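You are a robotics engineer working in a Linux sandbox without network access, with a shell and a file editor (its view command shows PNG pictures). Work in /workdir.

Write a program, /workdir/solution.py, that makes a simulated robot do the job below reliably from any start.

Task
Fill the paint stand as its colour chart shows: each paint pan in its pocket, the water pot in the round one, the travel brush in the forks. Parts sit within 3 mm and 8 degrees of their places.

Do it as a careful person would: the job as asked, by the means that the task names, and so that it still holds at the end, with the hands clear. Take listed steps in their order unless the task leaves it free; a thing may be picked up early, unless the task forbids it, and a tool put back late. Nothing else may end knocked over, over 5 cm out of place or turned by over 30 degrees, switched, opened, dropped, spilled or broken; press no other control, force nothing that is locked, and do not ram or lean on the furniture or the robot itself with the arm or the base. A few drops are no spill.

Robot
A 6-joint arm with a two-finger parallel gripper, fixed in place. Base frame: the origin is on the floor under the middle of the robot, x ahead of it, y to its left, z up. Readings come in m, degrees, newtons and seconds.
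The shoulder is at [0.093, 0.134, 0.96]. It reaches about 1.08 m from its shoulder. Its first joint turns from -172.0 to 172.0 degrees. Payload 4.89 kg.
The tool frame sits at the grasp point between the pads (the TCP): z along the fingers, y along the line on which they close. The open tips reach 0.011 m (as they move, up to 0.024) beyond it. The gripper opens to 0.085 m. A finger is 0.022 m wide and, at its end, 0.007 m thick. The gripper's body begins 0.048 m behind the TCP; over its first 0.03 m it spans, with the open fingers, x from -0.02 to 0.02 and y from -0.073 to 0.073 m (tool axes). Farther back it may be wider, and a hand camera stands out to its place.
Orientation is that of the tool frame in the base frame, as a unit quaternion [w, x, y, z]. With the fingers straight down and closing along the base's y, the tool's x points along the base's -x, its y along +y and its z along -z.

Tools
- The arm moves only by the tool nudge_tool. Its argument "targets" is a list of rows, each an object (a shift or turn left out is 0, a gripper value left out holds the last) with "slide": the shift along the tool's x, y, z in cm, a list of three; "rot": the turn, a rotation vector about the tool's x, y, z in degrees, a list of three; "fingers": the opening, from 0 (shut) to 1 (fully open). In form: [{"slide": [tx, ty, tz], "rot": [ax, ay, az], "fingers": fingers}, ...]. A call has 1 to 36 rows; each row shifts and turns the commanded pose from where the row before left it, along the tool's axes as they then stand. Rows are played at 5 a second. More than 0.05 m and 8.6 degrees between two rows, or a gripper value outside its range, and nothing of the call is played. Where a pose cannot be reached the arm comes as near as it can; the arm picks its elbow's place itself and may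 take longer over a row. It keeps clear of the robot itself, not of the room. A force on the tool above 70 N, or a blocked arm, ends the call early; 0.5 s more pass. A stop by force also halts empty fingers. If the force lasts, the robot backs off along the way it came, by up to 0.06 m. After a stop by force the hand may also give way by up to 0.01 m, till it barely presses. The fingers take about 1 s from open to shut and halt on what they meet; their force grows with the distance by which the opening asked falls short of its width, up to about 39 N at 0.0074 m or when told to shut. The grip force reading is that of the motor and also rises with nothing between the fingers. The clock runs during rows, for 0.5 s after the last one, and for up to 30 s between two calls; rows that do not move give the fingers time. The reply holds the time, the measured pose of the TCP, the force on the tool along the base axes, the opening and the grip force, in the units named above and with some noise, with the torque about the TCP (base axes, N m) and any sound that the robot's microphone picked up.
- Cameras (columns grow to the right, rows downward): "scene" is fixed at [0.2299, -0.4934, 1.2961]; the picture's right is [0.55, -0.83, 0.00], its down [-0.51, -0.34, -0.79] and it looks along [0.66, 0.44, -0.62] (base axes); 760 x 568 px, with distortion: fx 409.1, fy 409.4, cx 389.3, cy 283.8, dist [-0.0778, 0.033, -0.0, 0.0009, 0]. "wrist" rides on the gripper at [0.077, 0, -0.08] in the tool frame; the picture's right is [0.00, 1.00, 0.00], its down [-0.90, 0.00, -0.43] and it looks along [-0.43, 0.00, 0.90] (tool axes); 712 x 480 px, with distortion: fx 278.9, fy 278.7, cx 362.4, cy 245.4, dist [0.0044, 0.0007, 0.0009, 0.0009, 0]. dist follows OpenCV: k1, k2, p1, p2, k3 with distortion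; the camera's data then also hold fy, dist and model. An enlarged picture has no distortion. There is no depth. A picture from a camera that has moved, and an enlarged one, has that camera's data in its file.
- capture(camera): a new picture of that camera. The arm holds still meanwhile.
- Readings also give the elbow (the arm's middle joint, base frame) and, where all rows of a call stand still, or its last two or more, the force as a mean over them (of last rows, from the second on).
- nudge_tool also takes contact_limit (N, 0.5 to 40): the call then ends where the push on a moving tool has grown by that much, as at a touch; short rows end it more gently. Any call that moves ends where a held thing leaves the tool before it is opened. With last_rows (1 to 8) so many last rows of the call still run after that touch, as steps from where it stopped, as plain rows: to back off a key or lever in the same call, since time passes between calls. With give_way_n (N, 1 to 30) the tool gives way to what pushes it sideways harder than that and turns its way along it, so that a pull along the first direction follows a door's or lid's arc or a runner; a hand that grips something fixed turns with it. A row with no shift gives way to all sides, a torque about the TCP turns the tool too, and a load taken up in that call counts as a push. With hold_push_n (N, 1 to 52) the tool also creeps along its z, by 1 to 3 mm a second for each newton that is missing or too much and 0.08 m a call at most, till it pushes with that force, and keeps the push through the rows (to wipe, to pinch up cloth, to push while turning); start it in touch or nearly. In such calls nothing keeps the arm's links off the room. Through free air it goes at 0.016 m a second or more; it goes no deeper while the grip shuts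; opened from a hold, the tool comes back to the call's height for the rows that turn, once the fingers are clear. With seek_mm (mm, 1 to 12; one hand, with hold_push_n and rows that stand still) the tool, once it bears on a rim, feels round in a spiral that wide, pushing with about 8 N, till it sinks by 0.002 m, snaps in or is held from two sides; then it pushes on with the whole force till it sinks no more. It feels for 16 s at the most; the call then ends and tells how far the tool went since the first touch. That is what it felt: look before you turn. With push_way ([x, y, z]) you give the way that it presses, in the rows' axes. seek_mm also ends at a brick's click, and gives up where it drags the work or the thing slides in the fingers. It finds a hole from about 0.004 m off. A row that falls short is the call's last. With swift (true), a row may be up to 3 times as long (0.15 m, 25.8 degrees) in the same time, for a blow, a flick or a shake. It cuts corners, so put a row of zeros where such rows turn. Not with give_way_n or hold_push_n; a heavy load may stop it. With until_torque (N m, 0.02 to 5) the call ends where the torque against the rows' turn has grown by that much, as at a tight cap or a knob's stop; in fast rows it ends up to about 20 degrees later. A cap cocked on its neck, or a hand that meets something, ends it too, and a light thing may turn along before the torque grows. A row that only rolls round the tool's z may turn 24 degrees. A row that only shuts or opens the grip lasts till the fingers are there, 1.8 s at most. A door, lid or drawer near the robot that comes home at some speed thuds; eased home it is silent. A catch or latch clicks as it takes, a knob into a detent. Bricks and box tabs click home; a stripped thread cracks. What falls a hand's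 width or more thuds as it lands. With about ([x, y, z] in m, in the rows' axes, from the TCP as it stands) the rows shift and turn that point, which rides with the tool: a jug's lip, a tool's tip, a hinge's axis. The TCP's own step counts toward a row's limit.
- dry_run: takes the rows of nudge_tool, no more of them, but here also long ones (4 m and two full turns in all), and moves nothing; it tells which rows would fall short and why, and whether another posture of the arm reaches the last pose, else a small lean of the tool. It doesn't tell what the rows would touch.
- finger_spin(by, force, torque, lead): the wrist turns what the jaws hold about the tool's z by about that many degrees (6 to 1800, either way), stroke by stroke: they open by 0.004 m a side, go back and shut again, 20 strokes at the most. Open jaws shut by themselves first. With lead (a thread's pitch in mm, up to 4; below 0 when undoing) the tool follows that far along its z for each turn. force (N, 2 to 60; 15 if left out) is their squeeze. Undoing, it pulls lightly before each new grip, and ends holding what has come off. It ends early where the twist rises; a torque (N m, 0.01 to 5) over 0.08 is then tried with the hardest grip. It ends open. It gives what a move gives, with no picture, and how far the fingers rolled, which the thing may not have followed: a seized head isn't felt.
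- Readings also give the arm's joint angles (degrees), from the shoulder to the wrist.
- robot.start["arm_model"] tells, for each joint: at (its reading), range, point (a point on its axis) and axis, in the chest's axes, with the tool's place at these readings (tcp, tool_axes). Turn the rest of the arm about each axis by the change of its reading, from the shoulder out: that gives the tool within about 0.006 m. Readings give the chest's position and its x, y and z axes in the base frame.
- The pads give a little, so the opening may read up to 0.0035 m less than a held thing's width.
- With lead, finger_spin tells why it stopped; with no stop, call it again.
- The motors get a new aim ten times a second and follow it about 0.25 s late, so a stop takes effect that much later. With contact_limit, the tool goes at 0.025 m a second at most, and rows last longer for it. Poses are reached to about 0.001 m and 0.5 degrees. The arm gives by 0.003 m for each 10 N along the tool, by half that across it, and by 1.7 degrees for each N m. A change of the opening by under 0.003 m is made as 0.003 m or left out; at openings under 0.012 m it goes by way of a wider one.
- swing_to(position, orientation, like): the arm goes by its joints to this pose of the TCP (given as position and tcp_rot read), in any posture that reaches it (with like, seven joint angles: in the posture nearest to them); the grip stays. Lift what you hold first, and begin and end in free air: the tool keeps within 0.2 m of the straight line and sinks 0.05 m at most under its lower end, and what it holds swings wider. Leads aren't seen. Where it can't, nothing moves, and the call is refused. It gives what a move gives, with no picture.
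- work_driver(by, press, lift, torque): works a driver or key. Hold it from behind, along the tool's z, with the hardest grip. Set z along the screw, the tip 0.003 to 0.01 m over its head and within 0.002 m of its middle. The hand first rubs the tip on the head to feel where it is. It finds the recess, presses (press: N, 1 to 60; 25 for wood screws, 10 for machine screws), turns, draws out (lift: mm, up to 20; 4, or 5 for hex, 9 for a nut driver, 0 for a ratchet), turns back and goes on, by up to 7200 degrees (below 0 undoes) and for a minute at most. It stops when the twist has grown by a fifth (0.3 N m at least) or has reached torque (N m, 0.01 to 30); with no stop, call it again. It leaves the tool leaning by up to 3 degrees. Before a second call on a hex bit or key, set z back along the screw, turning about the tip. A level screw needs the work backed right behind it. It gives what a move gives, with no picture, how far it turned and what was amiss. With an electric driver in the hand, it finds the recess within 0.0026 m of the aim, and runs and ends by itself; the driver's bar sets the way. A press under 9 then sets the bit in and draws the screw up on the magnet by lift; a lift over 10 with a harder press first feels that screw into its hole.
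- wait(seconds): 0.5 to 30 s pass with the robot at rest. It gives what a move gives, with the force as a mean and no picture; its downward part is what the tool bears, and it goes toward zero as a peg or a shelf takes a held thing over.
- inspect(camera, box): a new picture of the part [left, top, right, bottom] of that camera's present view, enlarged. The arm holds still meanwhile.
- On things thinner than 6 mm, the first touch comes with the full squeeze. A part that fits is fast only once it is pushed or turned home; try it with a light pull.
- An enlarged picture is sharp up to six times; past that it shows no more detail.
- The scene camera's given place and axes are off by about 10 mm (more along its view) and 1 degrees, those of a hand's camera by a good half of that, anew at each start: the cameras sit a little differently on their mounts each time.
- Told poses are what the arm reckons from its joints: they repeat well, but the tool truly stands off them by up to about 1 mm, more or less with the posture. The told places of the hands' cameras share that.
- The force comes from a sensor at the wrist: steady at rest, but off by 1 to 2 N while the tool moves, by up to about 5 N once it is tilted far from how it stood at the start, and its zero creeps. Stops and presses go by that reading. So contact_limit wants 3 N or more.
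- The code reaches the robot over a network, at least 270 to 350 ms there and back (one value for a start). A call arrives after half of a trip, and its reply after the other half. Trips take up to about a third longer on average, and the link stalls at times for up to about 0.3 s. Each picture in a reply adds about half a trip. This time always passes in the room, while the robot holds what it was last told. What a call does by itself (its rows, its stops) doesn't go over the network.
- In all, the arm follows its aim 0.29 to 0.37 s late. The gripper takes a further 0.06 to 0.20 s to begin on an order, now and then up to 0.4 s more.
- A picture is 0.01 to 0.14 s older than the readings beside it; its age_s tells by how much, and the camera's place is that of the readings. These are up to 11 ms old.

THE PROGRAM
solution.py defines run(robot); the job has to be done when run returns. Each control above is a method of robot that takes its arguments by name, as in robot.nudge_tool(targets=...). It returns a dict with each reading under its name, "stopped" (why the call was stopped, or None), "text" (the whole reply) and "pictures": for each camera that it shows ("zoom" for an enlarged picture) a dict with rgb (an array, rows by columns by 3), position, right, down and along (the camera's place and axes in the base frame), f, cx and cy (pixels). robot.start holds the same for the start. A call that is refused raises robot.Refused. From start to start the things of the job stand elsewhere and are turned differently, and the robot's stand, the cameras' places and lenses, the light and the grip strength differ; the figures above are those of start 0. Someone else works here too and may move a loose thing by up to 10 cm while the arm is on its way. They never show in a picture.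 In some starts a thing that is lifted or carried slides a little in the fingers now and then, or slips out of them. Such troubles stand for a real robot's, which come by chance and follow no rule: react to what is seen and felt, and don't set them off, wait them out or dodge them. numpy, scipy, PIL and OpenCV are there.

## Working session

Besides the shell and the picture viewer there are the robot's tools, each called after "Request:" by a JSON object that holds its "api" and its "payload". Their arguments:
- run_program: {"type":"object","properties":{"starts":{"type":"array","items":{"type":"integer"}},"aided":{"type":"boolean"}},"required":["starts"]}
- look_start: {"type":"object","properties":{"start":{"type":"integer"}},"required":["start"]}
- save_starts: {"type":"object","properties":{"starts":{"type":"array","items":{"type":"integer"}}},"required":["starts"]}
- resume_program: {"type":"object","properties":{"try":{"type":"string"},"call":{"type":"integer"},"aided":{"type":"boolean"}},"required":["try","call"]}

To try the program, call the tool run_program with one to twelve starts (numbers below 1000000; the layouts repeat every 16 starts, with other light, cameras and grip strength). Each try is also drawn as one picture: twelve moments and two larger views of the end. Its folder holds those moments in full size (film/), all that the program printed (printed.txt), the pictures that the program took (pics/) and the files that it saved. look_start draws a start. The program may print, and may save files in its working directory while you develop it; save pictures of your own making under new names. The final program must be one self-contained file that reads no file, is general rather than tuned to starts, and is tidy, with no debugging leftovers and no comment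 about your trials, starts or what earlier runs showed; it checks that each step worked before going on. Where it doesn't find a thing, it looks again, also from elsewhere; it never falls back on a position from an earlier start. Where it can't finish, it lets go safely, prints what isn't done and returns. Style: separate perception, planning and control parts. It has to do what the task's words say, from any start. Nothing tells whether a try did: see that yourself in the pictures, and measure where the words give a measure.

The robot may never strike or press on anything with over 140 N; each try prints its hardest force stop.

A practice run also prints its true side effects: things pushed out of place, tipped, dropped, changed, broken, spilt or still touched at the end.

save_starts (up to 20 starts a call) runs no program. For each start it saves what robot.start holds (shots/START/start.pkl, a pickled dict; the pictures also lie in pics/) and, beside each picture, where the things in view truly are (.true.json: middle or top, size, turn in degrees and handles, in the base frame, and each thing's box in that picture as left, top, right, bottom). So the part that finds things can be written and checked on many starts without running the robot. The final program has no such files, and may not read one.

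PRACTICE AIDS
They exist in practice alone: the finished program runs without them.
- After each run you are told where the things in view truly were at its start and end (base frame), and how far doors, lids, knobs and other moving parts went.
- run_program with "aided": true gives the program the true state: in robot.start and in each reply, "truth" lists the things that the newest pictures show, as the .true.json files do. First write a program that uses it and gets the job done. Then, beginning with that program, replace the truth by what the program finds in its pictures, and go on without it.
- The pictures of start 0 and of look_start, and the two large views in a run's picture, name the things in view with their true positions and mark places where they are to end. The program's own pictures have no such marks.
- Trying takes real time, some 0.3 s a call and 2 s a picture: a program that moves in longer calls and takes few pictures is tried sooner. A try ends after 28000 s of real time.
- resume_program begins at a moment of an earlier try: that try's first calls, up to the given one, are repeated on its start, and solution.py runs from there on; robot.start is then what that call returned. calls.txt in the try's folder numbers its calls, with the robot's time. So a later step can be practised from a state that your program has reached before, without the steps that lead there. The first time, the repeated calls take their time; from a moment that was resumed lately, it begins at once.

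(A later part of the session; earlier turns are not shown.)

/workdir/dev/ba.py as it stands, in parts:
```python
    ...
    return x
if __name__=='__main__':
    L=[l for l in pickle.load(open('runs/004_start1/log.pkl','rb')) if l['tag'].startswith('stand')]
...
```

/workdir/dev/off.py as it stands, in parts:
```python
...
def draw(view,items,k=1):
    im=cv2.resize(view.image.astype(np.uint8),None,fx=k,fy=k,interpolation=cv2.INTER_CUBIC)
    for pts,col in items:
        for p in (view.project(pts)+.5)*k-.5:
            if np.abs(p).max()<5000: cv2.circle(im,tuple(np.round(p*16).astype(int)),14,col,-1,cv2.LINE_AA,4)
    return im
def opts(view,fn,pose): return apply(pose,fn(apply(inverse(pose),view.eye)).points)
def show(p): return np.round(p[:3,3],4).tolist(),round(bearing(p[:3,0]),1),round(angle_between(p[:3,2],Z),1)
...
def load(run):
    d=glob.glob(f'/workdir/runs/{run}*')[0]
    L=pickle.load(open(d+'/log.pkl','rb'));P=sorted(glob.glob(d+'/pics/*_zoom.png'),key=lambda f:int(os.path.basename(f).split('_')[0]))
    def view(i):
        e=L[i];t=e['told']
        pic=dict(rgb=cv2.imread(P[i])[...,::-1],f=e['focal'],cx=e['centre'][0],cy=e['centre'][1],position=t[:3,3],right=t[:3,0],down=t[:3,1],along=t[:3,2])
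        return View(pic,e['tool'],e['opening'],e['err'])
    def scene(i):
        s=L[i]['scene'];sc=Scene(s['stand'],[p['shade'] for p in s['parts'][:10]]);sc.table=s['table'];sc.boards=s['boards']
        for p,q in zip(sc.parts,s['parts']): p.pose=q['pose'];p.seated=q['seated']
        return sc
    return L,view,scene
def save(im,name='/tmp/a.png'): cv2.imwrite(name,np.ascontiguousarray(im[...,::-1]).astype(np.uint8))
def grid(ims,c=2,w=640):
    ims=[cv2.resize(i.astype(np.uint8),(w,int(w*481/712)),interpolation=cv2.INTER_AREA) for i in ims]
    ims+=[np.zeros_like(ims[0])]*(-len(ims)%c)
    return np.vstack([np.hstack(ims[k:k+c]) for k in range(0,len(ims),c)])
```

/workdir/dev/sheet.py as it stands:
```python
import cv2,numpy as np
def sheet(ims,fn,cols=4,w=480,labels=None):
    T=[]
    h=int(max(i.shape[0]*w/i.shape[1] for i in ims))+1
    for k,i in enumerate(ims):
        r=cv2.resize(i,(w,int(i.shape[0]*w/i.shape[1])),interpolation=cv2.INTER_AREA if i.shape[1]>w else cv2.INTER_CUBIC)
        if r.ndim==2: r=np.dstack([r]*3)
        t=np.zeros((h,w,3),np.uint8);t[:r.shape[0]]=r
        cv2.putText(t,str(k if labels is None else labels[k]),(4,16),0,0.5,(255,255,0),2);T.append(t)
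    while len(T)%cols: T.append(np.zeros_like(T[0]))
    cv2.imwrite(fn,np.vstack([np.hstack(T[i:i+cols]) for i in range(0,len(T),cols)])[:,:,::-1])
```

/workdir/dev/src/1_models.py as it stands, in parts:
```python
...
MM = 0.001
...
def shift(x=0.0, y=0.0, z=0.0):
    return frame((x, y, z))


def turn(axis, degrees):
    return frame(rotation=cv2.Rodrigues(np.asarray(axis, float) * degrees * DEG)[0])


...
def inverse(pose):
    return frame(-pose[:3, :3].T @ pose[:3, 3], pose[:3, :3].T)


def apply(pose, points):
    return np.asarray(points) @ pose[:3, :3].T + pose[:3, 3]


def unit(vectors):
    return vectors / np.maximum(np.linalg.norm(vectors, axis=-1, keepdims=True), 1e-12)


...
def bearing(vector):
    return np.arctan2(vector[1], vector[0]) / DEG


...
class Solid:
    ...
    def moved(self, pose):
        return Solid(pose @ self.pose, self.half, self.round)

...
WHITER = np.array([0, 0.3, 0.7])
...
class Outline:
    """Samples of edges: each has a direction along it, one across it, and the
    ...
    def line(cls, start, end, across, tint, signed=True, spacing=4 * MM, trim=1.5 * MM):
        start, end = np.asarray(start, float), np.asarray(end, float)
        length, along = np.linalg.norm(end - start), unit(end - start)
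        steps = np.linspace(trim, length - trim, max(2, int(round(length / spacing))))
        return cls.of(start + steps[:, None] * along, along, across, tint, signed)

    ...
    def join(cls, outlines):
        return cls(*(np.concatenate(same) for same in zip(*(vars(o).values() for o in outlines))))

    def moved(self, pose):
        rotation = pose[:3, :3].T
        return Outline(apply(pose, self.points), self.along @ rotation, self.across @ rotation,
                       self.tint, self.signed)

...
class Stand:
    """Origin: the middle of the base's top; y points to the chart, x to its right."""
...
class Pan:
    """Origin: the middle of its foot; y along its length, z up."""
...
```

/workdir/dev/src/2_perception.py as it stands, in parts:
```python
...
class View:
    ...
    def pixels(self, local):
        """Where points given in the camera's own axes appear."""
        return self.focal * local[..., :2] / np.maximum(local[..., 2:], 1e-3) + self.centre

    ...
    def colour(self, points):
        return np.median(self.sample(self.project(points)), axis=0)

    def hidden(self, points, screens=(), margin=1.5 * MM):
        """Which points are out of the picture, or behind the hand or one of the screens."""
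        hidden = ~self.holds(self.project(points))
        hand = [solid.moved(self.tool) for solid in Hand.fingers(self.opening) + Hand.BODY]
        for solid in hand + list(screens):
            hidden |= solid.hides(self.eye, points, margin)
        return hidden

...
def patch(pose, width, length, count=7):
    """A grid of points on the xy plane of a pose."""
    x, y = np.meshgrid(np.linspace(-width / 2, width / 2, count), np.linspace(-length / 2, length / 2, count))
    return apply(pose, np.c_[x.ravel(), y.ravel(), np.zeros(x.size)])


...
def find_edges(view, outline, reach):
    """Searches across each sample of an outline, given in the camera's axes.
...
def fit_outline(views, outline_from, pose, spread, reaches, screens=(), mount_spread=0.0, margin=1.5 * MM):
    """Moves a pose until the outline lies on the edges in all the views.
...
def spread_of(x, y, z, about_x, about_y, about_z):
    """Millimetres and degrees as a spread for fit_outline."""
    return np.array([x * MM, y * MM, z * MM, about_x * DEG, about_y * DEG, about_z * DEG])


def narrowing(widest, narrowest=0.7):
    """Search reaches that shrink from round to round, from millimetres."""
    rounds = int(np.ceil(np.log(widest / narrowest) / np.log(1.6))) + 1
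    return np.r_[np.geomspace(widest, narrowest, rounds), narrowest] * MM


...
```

View /tmp/a.png

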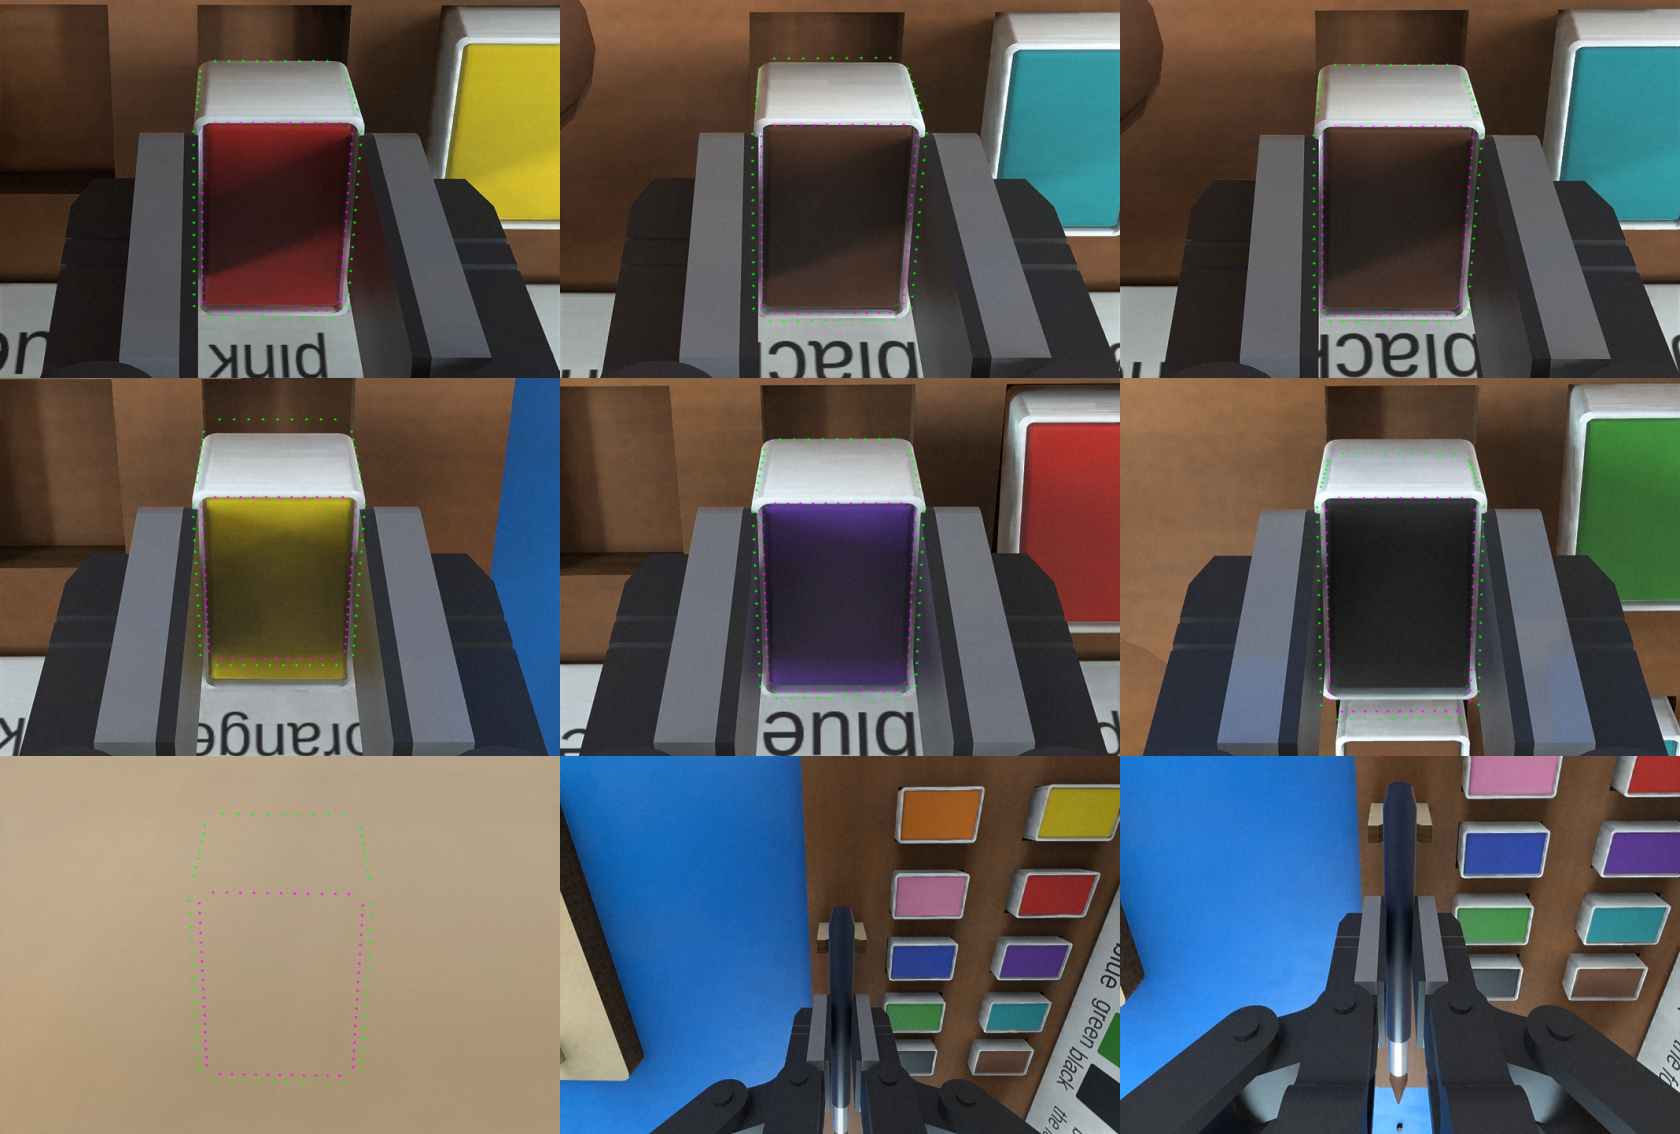

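```bash
cd /workdir; cat runs/009_start4/log.txt | grep -v '^  File\|^    ' | cut -c1-250 | head -12; tail -n 12 runs/009_start4/calls.txt; ls runs/009_start4/pics | tail -n 6; cd dev; cat > t4.py <<'E'
from off import *
L,view,scene=load('009_start4')
for i in (14,17,18): print(show(L[i]['tool']),bearing(L[i]['told'][:3,3]-L[i]['tool'][:3,3]),np.round(L[i]['told'][:3,3],3))
ims=[view(i).image for i in (14,15,17,18)]
L,view,scene=load('009_start6')
a=view(14).image[40:440,200:500];b=view(23).image[40:440,200:500]
top=cv2.resize(np.hstack([a,b]),None,fx=2,fy=2,interpolation=cv2.INTER_CUBIC).clip(0,255)
save(np.vstack([top,grid(ims,4,300)]))
E
python3 t4.py
```

```text
calibrated 6 sup 1.0 [933.2, -60.5, 767.8] yaw 79.9 tilt 0.3 mount [1.0, -1.1, 9.1] [0.29, 0.18, -0.83]
[19] t=53.0 pan 1 of the back row [918.1, 229.9, 765.8] yaw 94.7 tilt 0.0 hd 90 slide 0 pitch -3 roll 0 open 29 cost 4.3
   [29] v10 in hand [-2.17, 0.13, 2.89] [0.3, -0.9, -0.3]
   left 3.52 [-0.1, -0.1, 0.3] True
   [34] v12 in hand [-0.02, 0.02, 0.01] [0.1, 0.0, -0.0]
   left 2.43 [0.0, -0.2, -0.3] True
   [39] v14 in hand [-0.05, 0.02, 0.0] [0.1, -0.0, 0.0]
   left -1.11 [-0.5, 0.1, 1.6] False
   seat pan 1 of the back row [-0.5, -0.6, 0.0] 0.0 True
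placed pan 1 of the back row
[45] t=107.3 pan 2 of the back row [869.2, 199.3, 765.8] yaw 137.9 tilt 0.0 hd -90 slide 3 pitch -6 roll 0 open 29 cost 0.9
pan 2 of the back row: it is not seen between the fingers
44 107.3 s nudge_tool
45 107.6 s inspect
46 109.5 s nudge_tool
47 115.3 s nudge_tool
48 115.6 s inspect
49 117.3 s nudge_tool
50 119.7 s nudge_tool
51 122.1 s nudge_tool
52 124.3 s nudge_tool
53 132.9 s nudge_tool
54 134.7 s nudge_tool
55 135.0 s inspect
058_zoom.json
058_zoom.png
063_zoom.json
063_zoom.png
072_zoom.json
072_zoom.png
([0.8874, -0.1412, 0.8127], np.float64(-10.6), np.float64(177.4)) -9.965817118163057 [ 0.966 -0.155  0.889]
([0.8736, 0.2039, 0.8307], np.float64(47.9), np.float64(173.9)) 48.12900971457625 [0.93  0.267 0.902]
([0.8835, -0.1107, 0.81], np.float64(169.8), np.float64(174.2)) 169.82697223766272 [ 0.8   -0.096  0.882]
```

View /tmp/a.png

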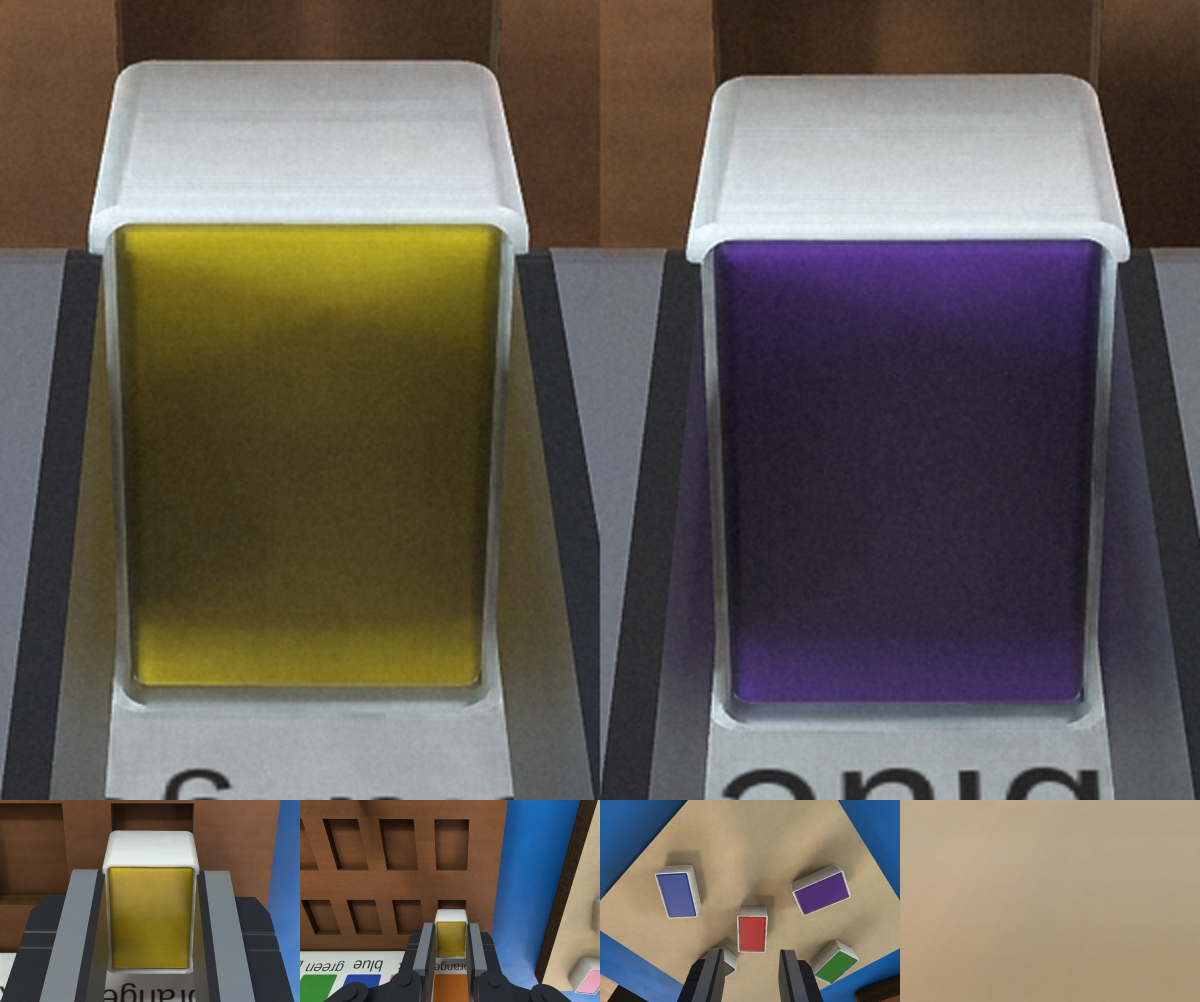

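```bash
cd /workdir/dev; cat > t5.py <<'E'
from off import *
import re
def samples(runs):
    for run in runs:
        L,view,scene=load(run)
        txt=open(glob.glob(f'/workdir/runs/{run}*')[0]+'/log.txt').read()
        first=None
        for m in re.finditer(r'v(\d+) in hand \[(.*?)\] \[(.*?)\]\n(?:.*stand step.*\n|.*nudge_tool.*\n)*\s+left (\S+)',txt):
            i=int(m[1]);n=L[i]['notes'][0]
            if n[1]!='Pan':continue
            left=float(m[4]);rot=eval(m[3])
            if left>1.8 or abs(rot[1])>2.5: continue
            yield run,i,view(i),n[3],left
def model(colour,P):
    tint = np.maximum(1.15 * max(colour.max(), 150) - colour, 0);tint/=tint.sum()
    f,near,far,rec,side,wf,wt=np.array(P)*MM;H=Pan.HEIGHT;s=6.5*MM
    o=dict(spacing=1*MM,trim=0)
    E=[Outline.line((-s,f,0),(s,f,0),Y,-WHITER,**o),Outline.line((-s,near,H),(s,near,H),Y,tint,**o),Outline.line((-s,-far,H-rec),(s,-far,H-rec),-Y,tint,**o)]
    E+=[Outline.line((k*wf,f-1.3*MM,1.5*MM),(k*wt,13.7*MM,H-1.5*MM),k*X,-WHITER,**o) for k in (-1,1)]
    E+=[Outline.line((k*side,-12*MM,H-rec),(k*side,12*MM,H-rec),k*X,tint,spacing=2*MM,trim=0) for k in (-1,1)]
    return E
if __name__=='__main__':
  P=[14.4,14,14,1.4,8.4,8.95,9.45]
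  for run,i,v,pose,left in samples(['008','009_start5','009_start6','009_start4']):
    pose=pose.copy()
    if apply(inverse(pose),v.eye)[1]<0: pose=pose@turn(Z,180)
    # true depth from the touch; true pitch from the hold
    ray=pose[:3,3]-v.eye;pose[:3,3]+=ray*(-left*MM)/ray[2]
    up=np.cross(pose[:3,0],np.cross(Z,pose[:3,0]));up=unit(up);pose[:3,2]=up;pose[:3,1]=np.cross(up,pose[:3,0])
    col=v.colour(patch(pose@shift(z=Pan.HEIGHT),.009,.016));E=model(col,P)
    pose=fit_outline([v],lambda e:Outline.join(E[:2]+E[3:5]),pose,spread_of(2,2,0,0,0,1),narrowing(1.5,.7),margin=-2*MM).pose
    loc=inverse(v.pose)@pose;r=[]
    for o in E:
        m=o.moved(loc);edge,nrm,found=find_edges(v,m,.9*MM)
        gain=np.sum((v.pixels(m.points+MM*m.across)-v.pixels(m.points))*nrm,axis=1)
        r.append(np.median((np.sum((edge-v.pixels(m.points))*nrm,axis=1)/gain)[found]))
    print(run[-6:],i,'left',left,'foot-near %.2f far+near %.2f wall %.2f paint %.2f'%(r[0]-r[1],r[2]+r[1],r[3]+r[4],r[5]+r[6]),col.round())
E
python3 t5.py
```

```text
008 10 left 0.25 foot-near -0.58 far+near 0.76 wall 0.02 paint 0.16 [130. 109.  33.]
008 14 left 0.41 foot-near -1.03 far+near 1.14 wall 0.06 paint 0.20 [84. 30. 27.]
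008 18 left 0.55 foot-near -0.46 far+near 0.38 wall 0.07 paint 0.15 [60. 42. 77.]
008 22 left 0.77 foot-near -0.54 far+near 0.59 wall 0.04 paint 0.18 [39. 78. 78.]
008 26 left 0.36 foot-near -0.48 far+near 0.71 wall 0.10 paint 0.20 [60. 43. 35.]
008 30 left 0.48 foot-near -0.30 far+near 1.04 wall 0.13 paint 0.21 [140.  81.  42.]
008 35 left 0.36 foot-near -0.48 far+near 0.61 wall 0.06 paint 0.19 [144.  87. 104.]
008 39 left 0.27 foot-near -0.50 far+near 0.41 wall 0.05 paint 0.18 [46. 54. 98.]
008 43 left 0.83 foot-near -0.44 far+near 0.63 wall 0.16 paint 0.29 [50. 83. 46.]
008 48 left 0.92 foot-near -0.52 far+near 0.76 wall 0.13 paint 0.27 [43. 42. 41.]
start5 10 left -0.64 foot-near -0.33 far+near 0.11 wall 0.17 paint 0.18 [65. 57. 26.]
start5 15 left -1.15 foot-near -0.26 far+near 1.12 wall 0.16 paint 0.16 [49. 25. 24.]
start5 21 left -0.81 foot-near 0.13 far+near 0.60 wall 0.34 paint 0.20 [50. 43. 64.]
start5 25 left -0.83 foot-near -0.21 far+near 1.11 wall 0.24 paint 0.19 [34. 55. 56.]
start5 33 left -0.74 foot-near 0.11 far+near 0.69 wall 0.33 paint 0.20 [41. 34. 30.]
start5 37 left 1.71 foot-near -0.15 far+near 0.49 wall 0.24 paint 0.28 [83. 50. 31.]
start5 43 left 1.5 foot-near -0.04 far+near 1.09 wall 0.29 paint 0.35 [72. 46. 54.]
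start5 47 left 0.76 foot-near -0.21 far+near 0.58 wall 0.25 paint 0.36 [29. 34. 58.]
start5 51 left 0.69 foot-near -0.33 far+near 0.83 wall 0.20 paint 0.31 [39. 64. 38.]
start6 23 left -0.63 foot-near -0.51 far+near 0.79 wall 0.16 paint 0.21 [45. 39. 55.]
start6 27 left -0.5 foot-near -0.45 far+near 0.68 wall 0.19 paint 0.26 [35. 56. 56.]
start6 37 left 0.42 foot-near -0.59 far+near 0.65 wall 0.06 paint 0.20 [78. 47. 30.]
start6 41 left 0.9 foot-near -0.56 far+near 0.64 wall 0.11 paint 0.24 [78. 52. 60.]
start6 45 left 1.34 foot-near -0.51 far+near 0.72 wall 0.13 paint 0.25 [30. 35. 58.]
start6 49 left -0.37 foot-near -0.62 far+near 0.90 wall 0.11 paint 0.27 [33. 54. 32.]
start6 64 left -0.63 foot-near -0.22 far+near 0.46 wall 0.32 paint 0.30 [32. 33. 32.]
start4 14 left -1.11 foot-near -0.44 far+near 1.04 wall 0.13 paint 0.25 [131. 112.  27.]
```

```bash
cd /workdir/dev; cat > t4.py <<'E'
from off import *
L,view,scene=load('008')
for t in L[-1]['truth']:
    if t['name'] in ('travel brush','water pot','red paint pan','paint stand','brush board'): print(t)
L,view,scene=load('009_start6')
v=view(73);sc=scene(73)
screens=[p.shape.SOLID.moved(p.pose) for p in sc.parts if p.pose is not None]
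f=fit_outline([v],Stand.outline,sc.stand,spread_of(2,2,.3,.15,.15,1),narrowing(2.5,.5),screens);print(f.support,f.seen)
P=opts(v,Stand.outline,sc.stand);P=P[~v.hidden(P,screens)]
save(draw(v,[(P,(255,0,255))],2))
E
python3 t4.py
```

```text
{'name': 'paint stand', 'centre': [0.771, -0.113, 0.813], 'size': [0.236, 0.168, 0.127], 'yaw': -90.0, 'tilt': 0, 'foot_top_z': [0.75, 0.877]}
{'name': 'red paint pan', 'centre': [0.792, -0.056, 0.77], 'size': [0.019, 0.03, 0.013], 'yaw': 90.0, 'tilt': 0, 'foot_top_z': [0.764, 0.777]}
{'name': 'water pot', 'centre': [0.78, -0.197, 0.78], 'size': [0.036, 0.036, 0.032], 'yaw': -80.0, 'tilt': 0, 'foot_top_z': [0.764, 0.796]}
{'name': 'travel brush', 'centre': [0.702, -0.117, 0.785], 'size': [0.134, 0.009, 0.009], 'yaw': -90.0, 'tilt': 9, 'foot_top_z': [0.78, 0.791]}
{'name': 'brush board', 'centre': [0.77, -0.345, 0.768], 'size': [0.17, 0.17, 0.036], 'yaw': -90.0, 'tilt': 0, 'foot_top_z': [0.75, 0.786]}
0.5769230769230769 0.09236234458259325
```

View /tmp/a.png

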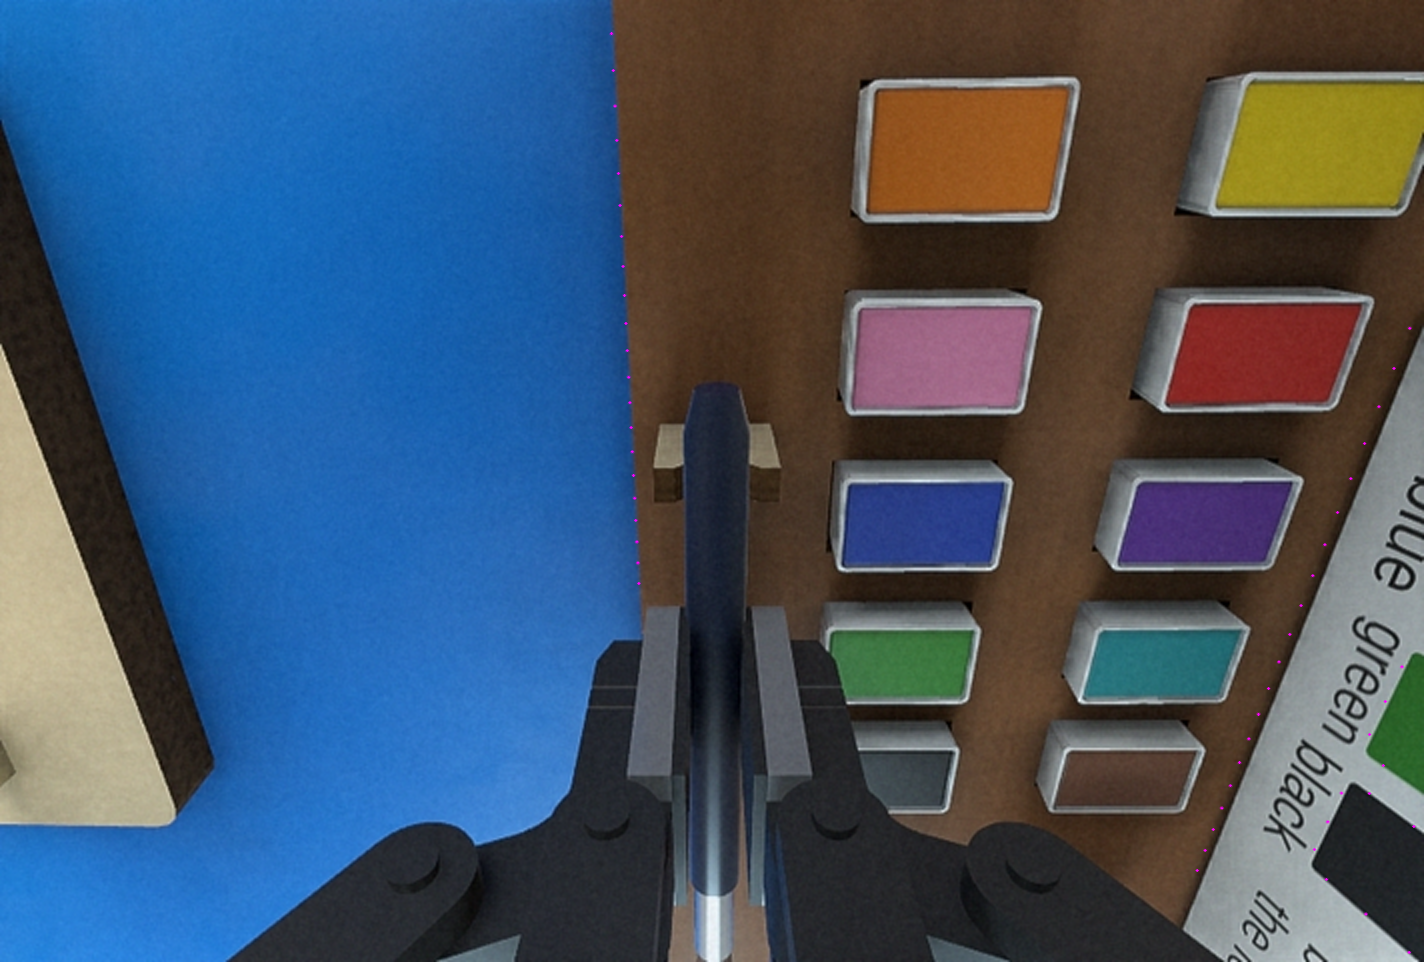

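```bash
cd /workdir/dev; python3 - <<'E'
import pickle,glob,numpy as np
for f in sorted(glob.glob('/workdir/runs/00[67]*/log.pkl'))[:3]:
    L=pickle.load(open(f,'rb'))
    print(f,[ (e['read'].get('force'),e['read'].get('torque')) for e in L[:7] if e.get('read')])
print(L[2]['read'].keys());print(L[2]['read']['text'])
E
```

```text
/workdir/runs/006_start1/log.pkl [([-0.3, 1.3, 0.0], [-0.09, -0.03, -0.11]), ([0.0, 2.1, -1.0], [-0.19, -0.1, -0.22]), ([0.3, -0.1, -0.2], [-0.01, 0.07, 0.02]), ([0.5, -0.6, 0.5], [0.08, 0.06, 0.01]), ([-0.3, 0.0, -0.4], [-0.01, -0.01, -0.01]), ([0.7, 0.6, 0.2], [-0.08, 0.1, -0.03]), ([-0.3, 0.1, -0.1], [-0.03, -0.04, 0.0])]
/workdir/runs/007_start0/log.pkl [([0.7, -0.5, 0.4], [0.06, 0.05, -0.07]), ([0.6, -0.4, -0.1], [0.04, 0.06, -0.07]), ([0.4, -1.1, 0.2], [0.16, 0.0, -0.08]), ([0.6, -0.7, 0.7], [0.08, 0.07, 0.0]), ([0.6, -0.7, 0.7], [0.08, 0.07, 0.0]), ([0.6, -0.7, 0.7], [0.08, 0.07, 0.0]), ([0.6, -0.7, 0.7], [0.08, 0.07, 0.0])]
/workdir/runs/007_start10/log.pkl [([-0.4, 0.3, 0.7], [-0.04, -0.06, 0.01]), ([-0.4, 0.3, 0.7], [-0.04, -0.06, 0.01]), ([-0.4, 0.3, 0.7], [-0.04, -0.06, 0.01]), ([-0.4, 0.3, 0.7], [-0.04, -0.06, 0.01])]
dict_keys(['stopped', 'text', 'time', 'position', 'tcp_rot', 'force', 'mean force', 'torque', 'gripper_width', 'finger_force', 'joint angles', 'elbow', "joints allow a turn about the tool's z of", 'chest position', 'chest axes'])
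time: 3.8
position: [0.8199, -0.0392, 1.1098]
tcp_rot: [0.0, 0.0, 1.0, 0.0]
force: [-0.4, 0.3, 0.7]
mean force: [-0.13, 0.67, 0.67]
torque: [-0.04, -0.06, 0.01]
gripper_width: 0.0853
finger_force: 0.0
joint angles: [-13.1, 37.9, 0.0, 43.7, 81.6, 90.0, -13.1]
elbow: [0.3161, -0.052, 1.2949]
joints allow a turn about the tool's z of: [180.0, -160.0]
chest position: [-0.0001, -0.0002, 0.96]
chest axes: [[1.0, 0.0001, 0.0], [-0.0001, 1.0, 0.0], [0.0, 0.0, 1.0]]
```

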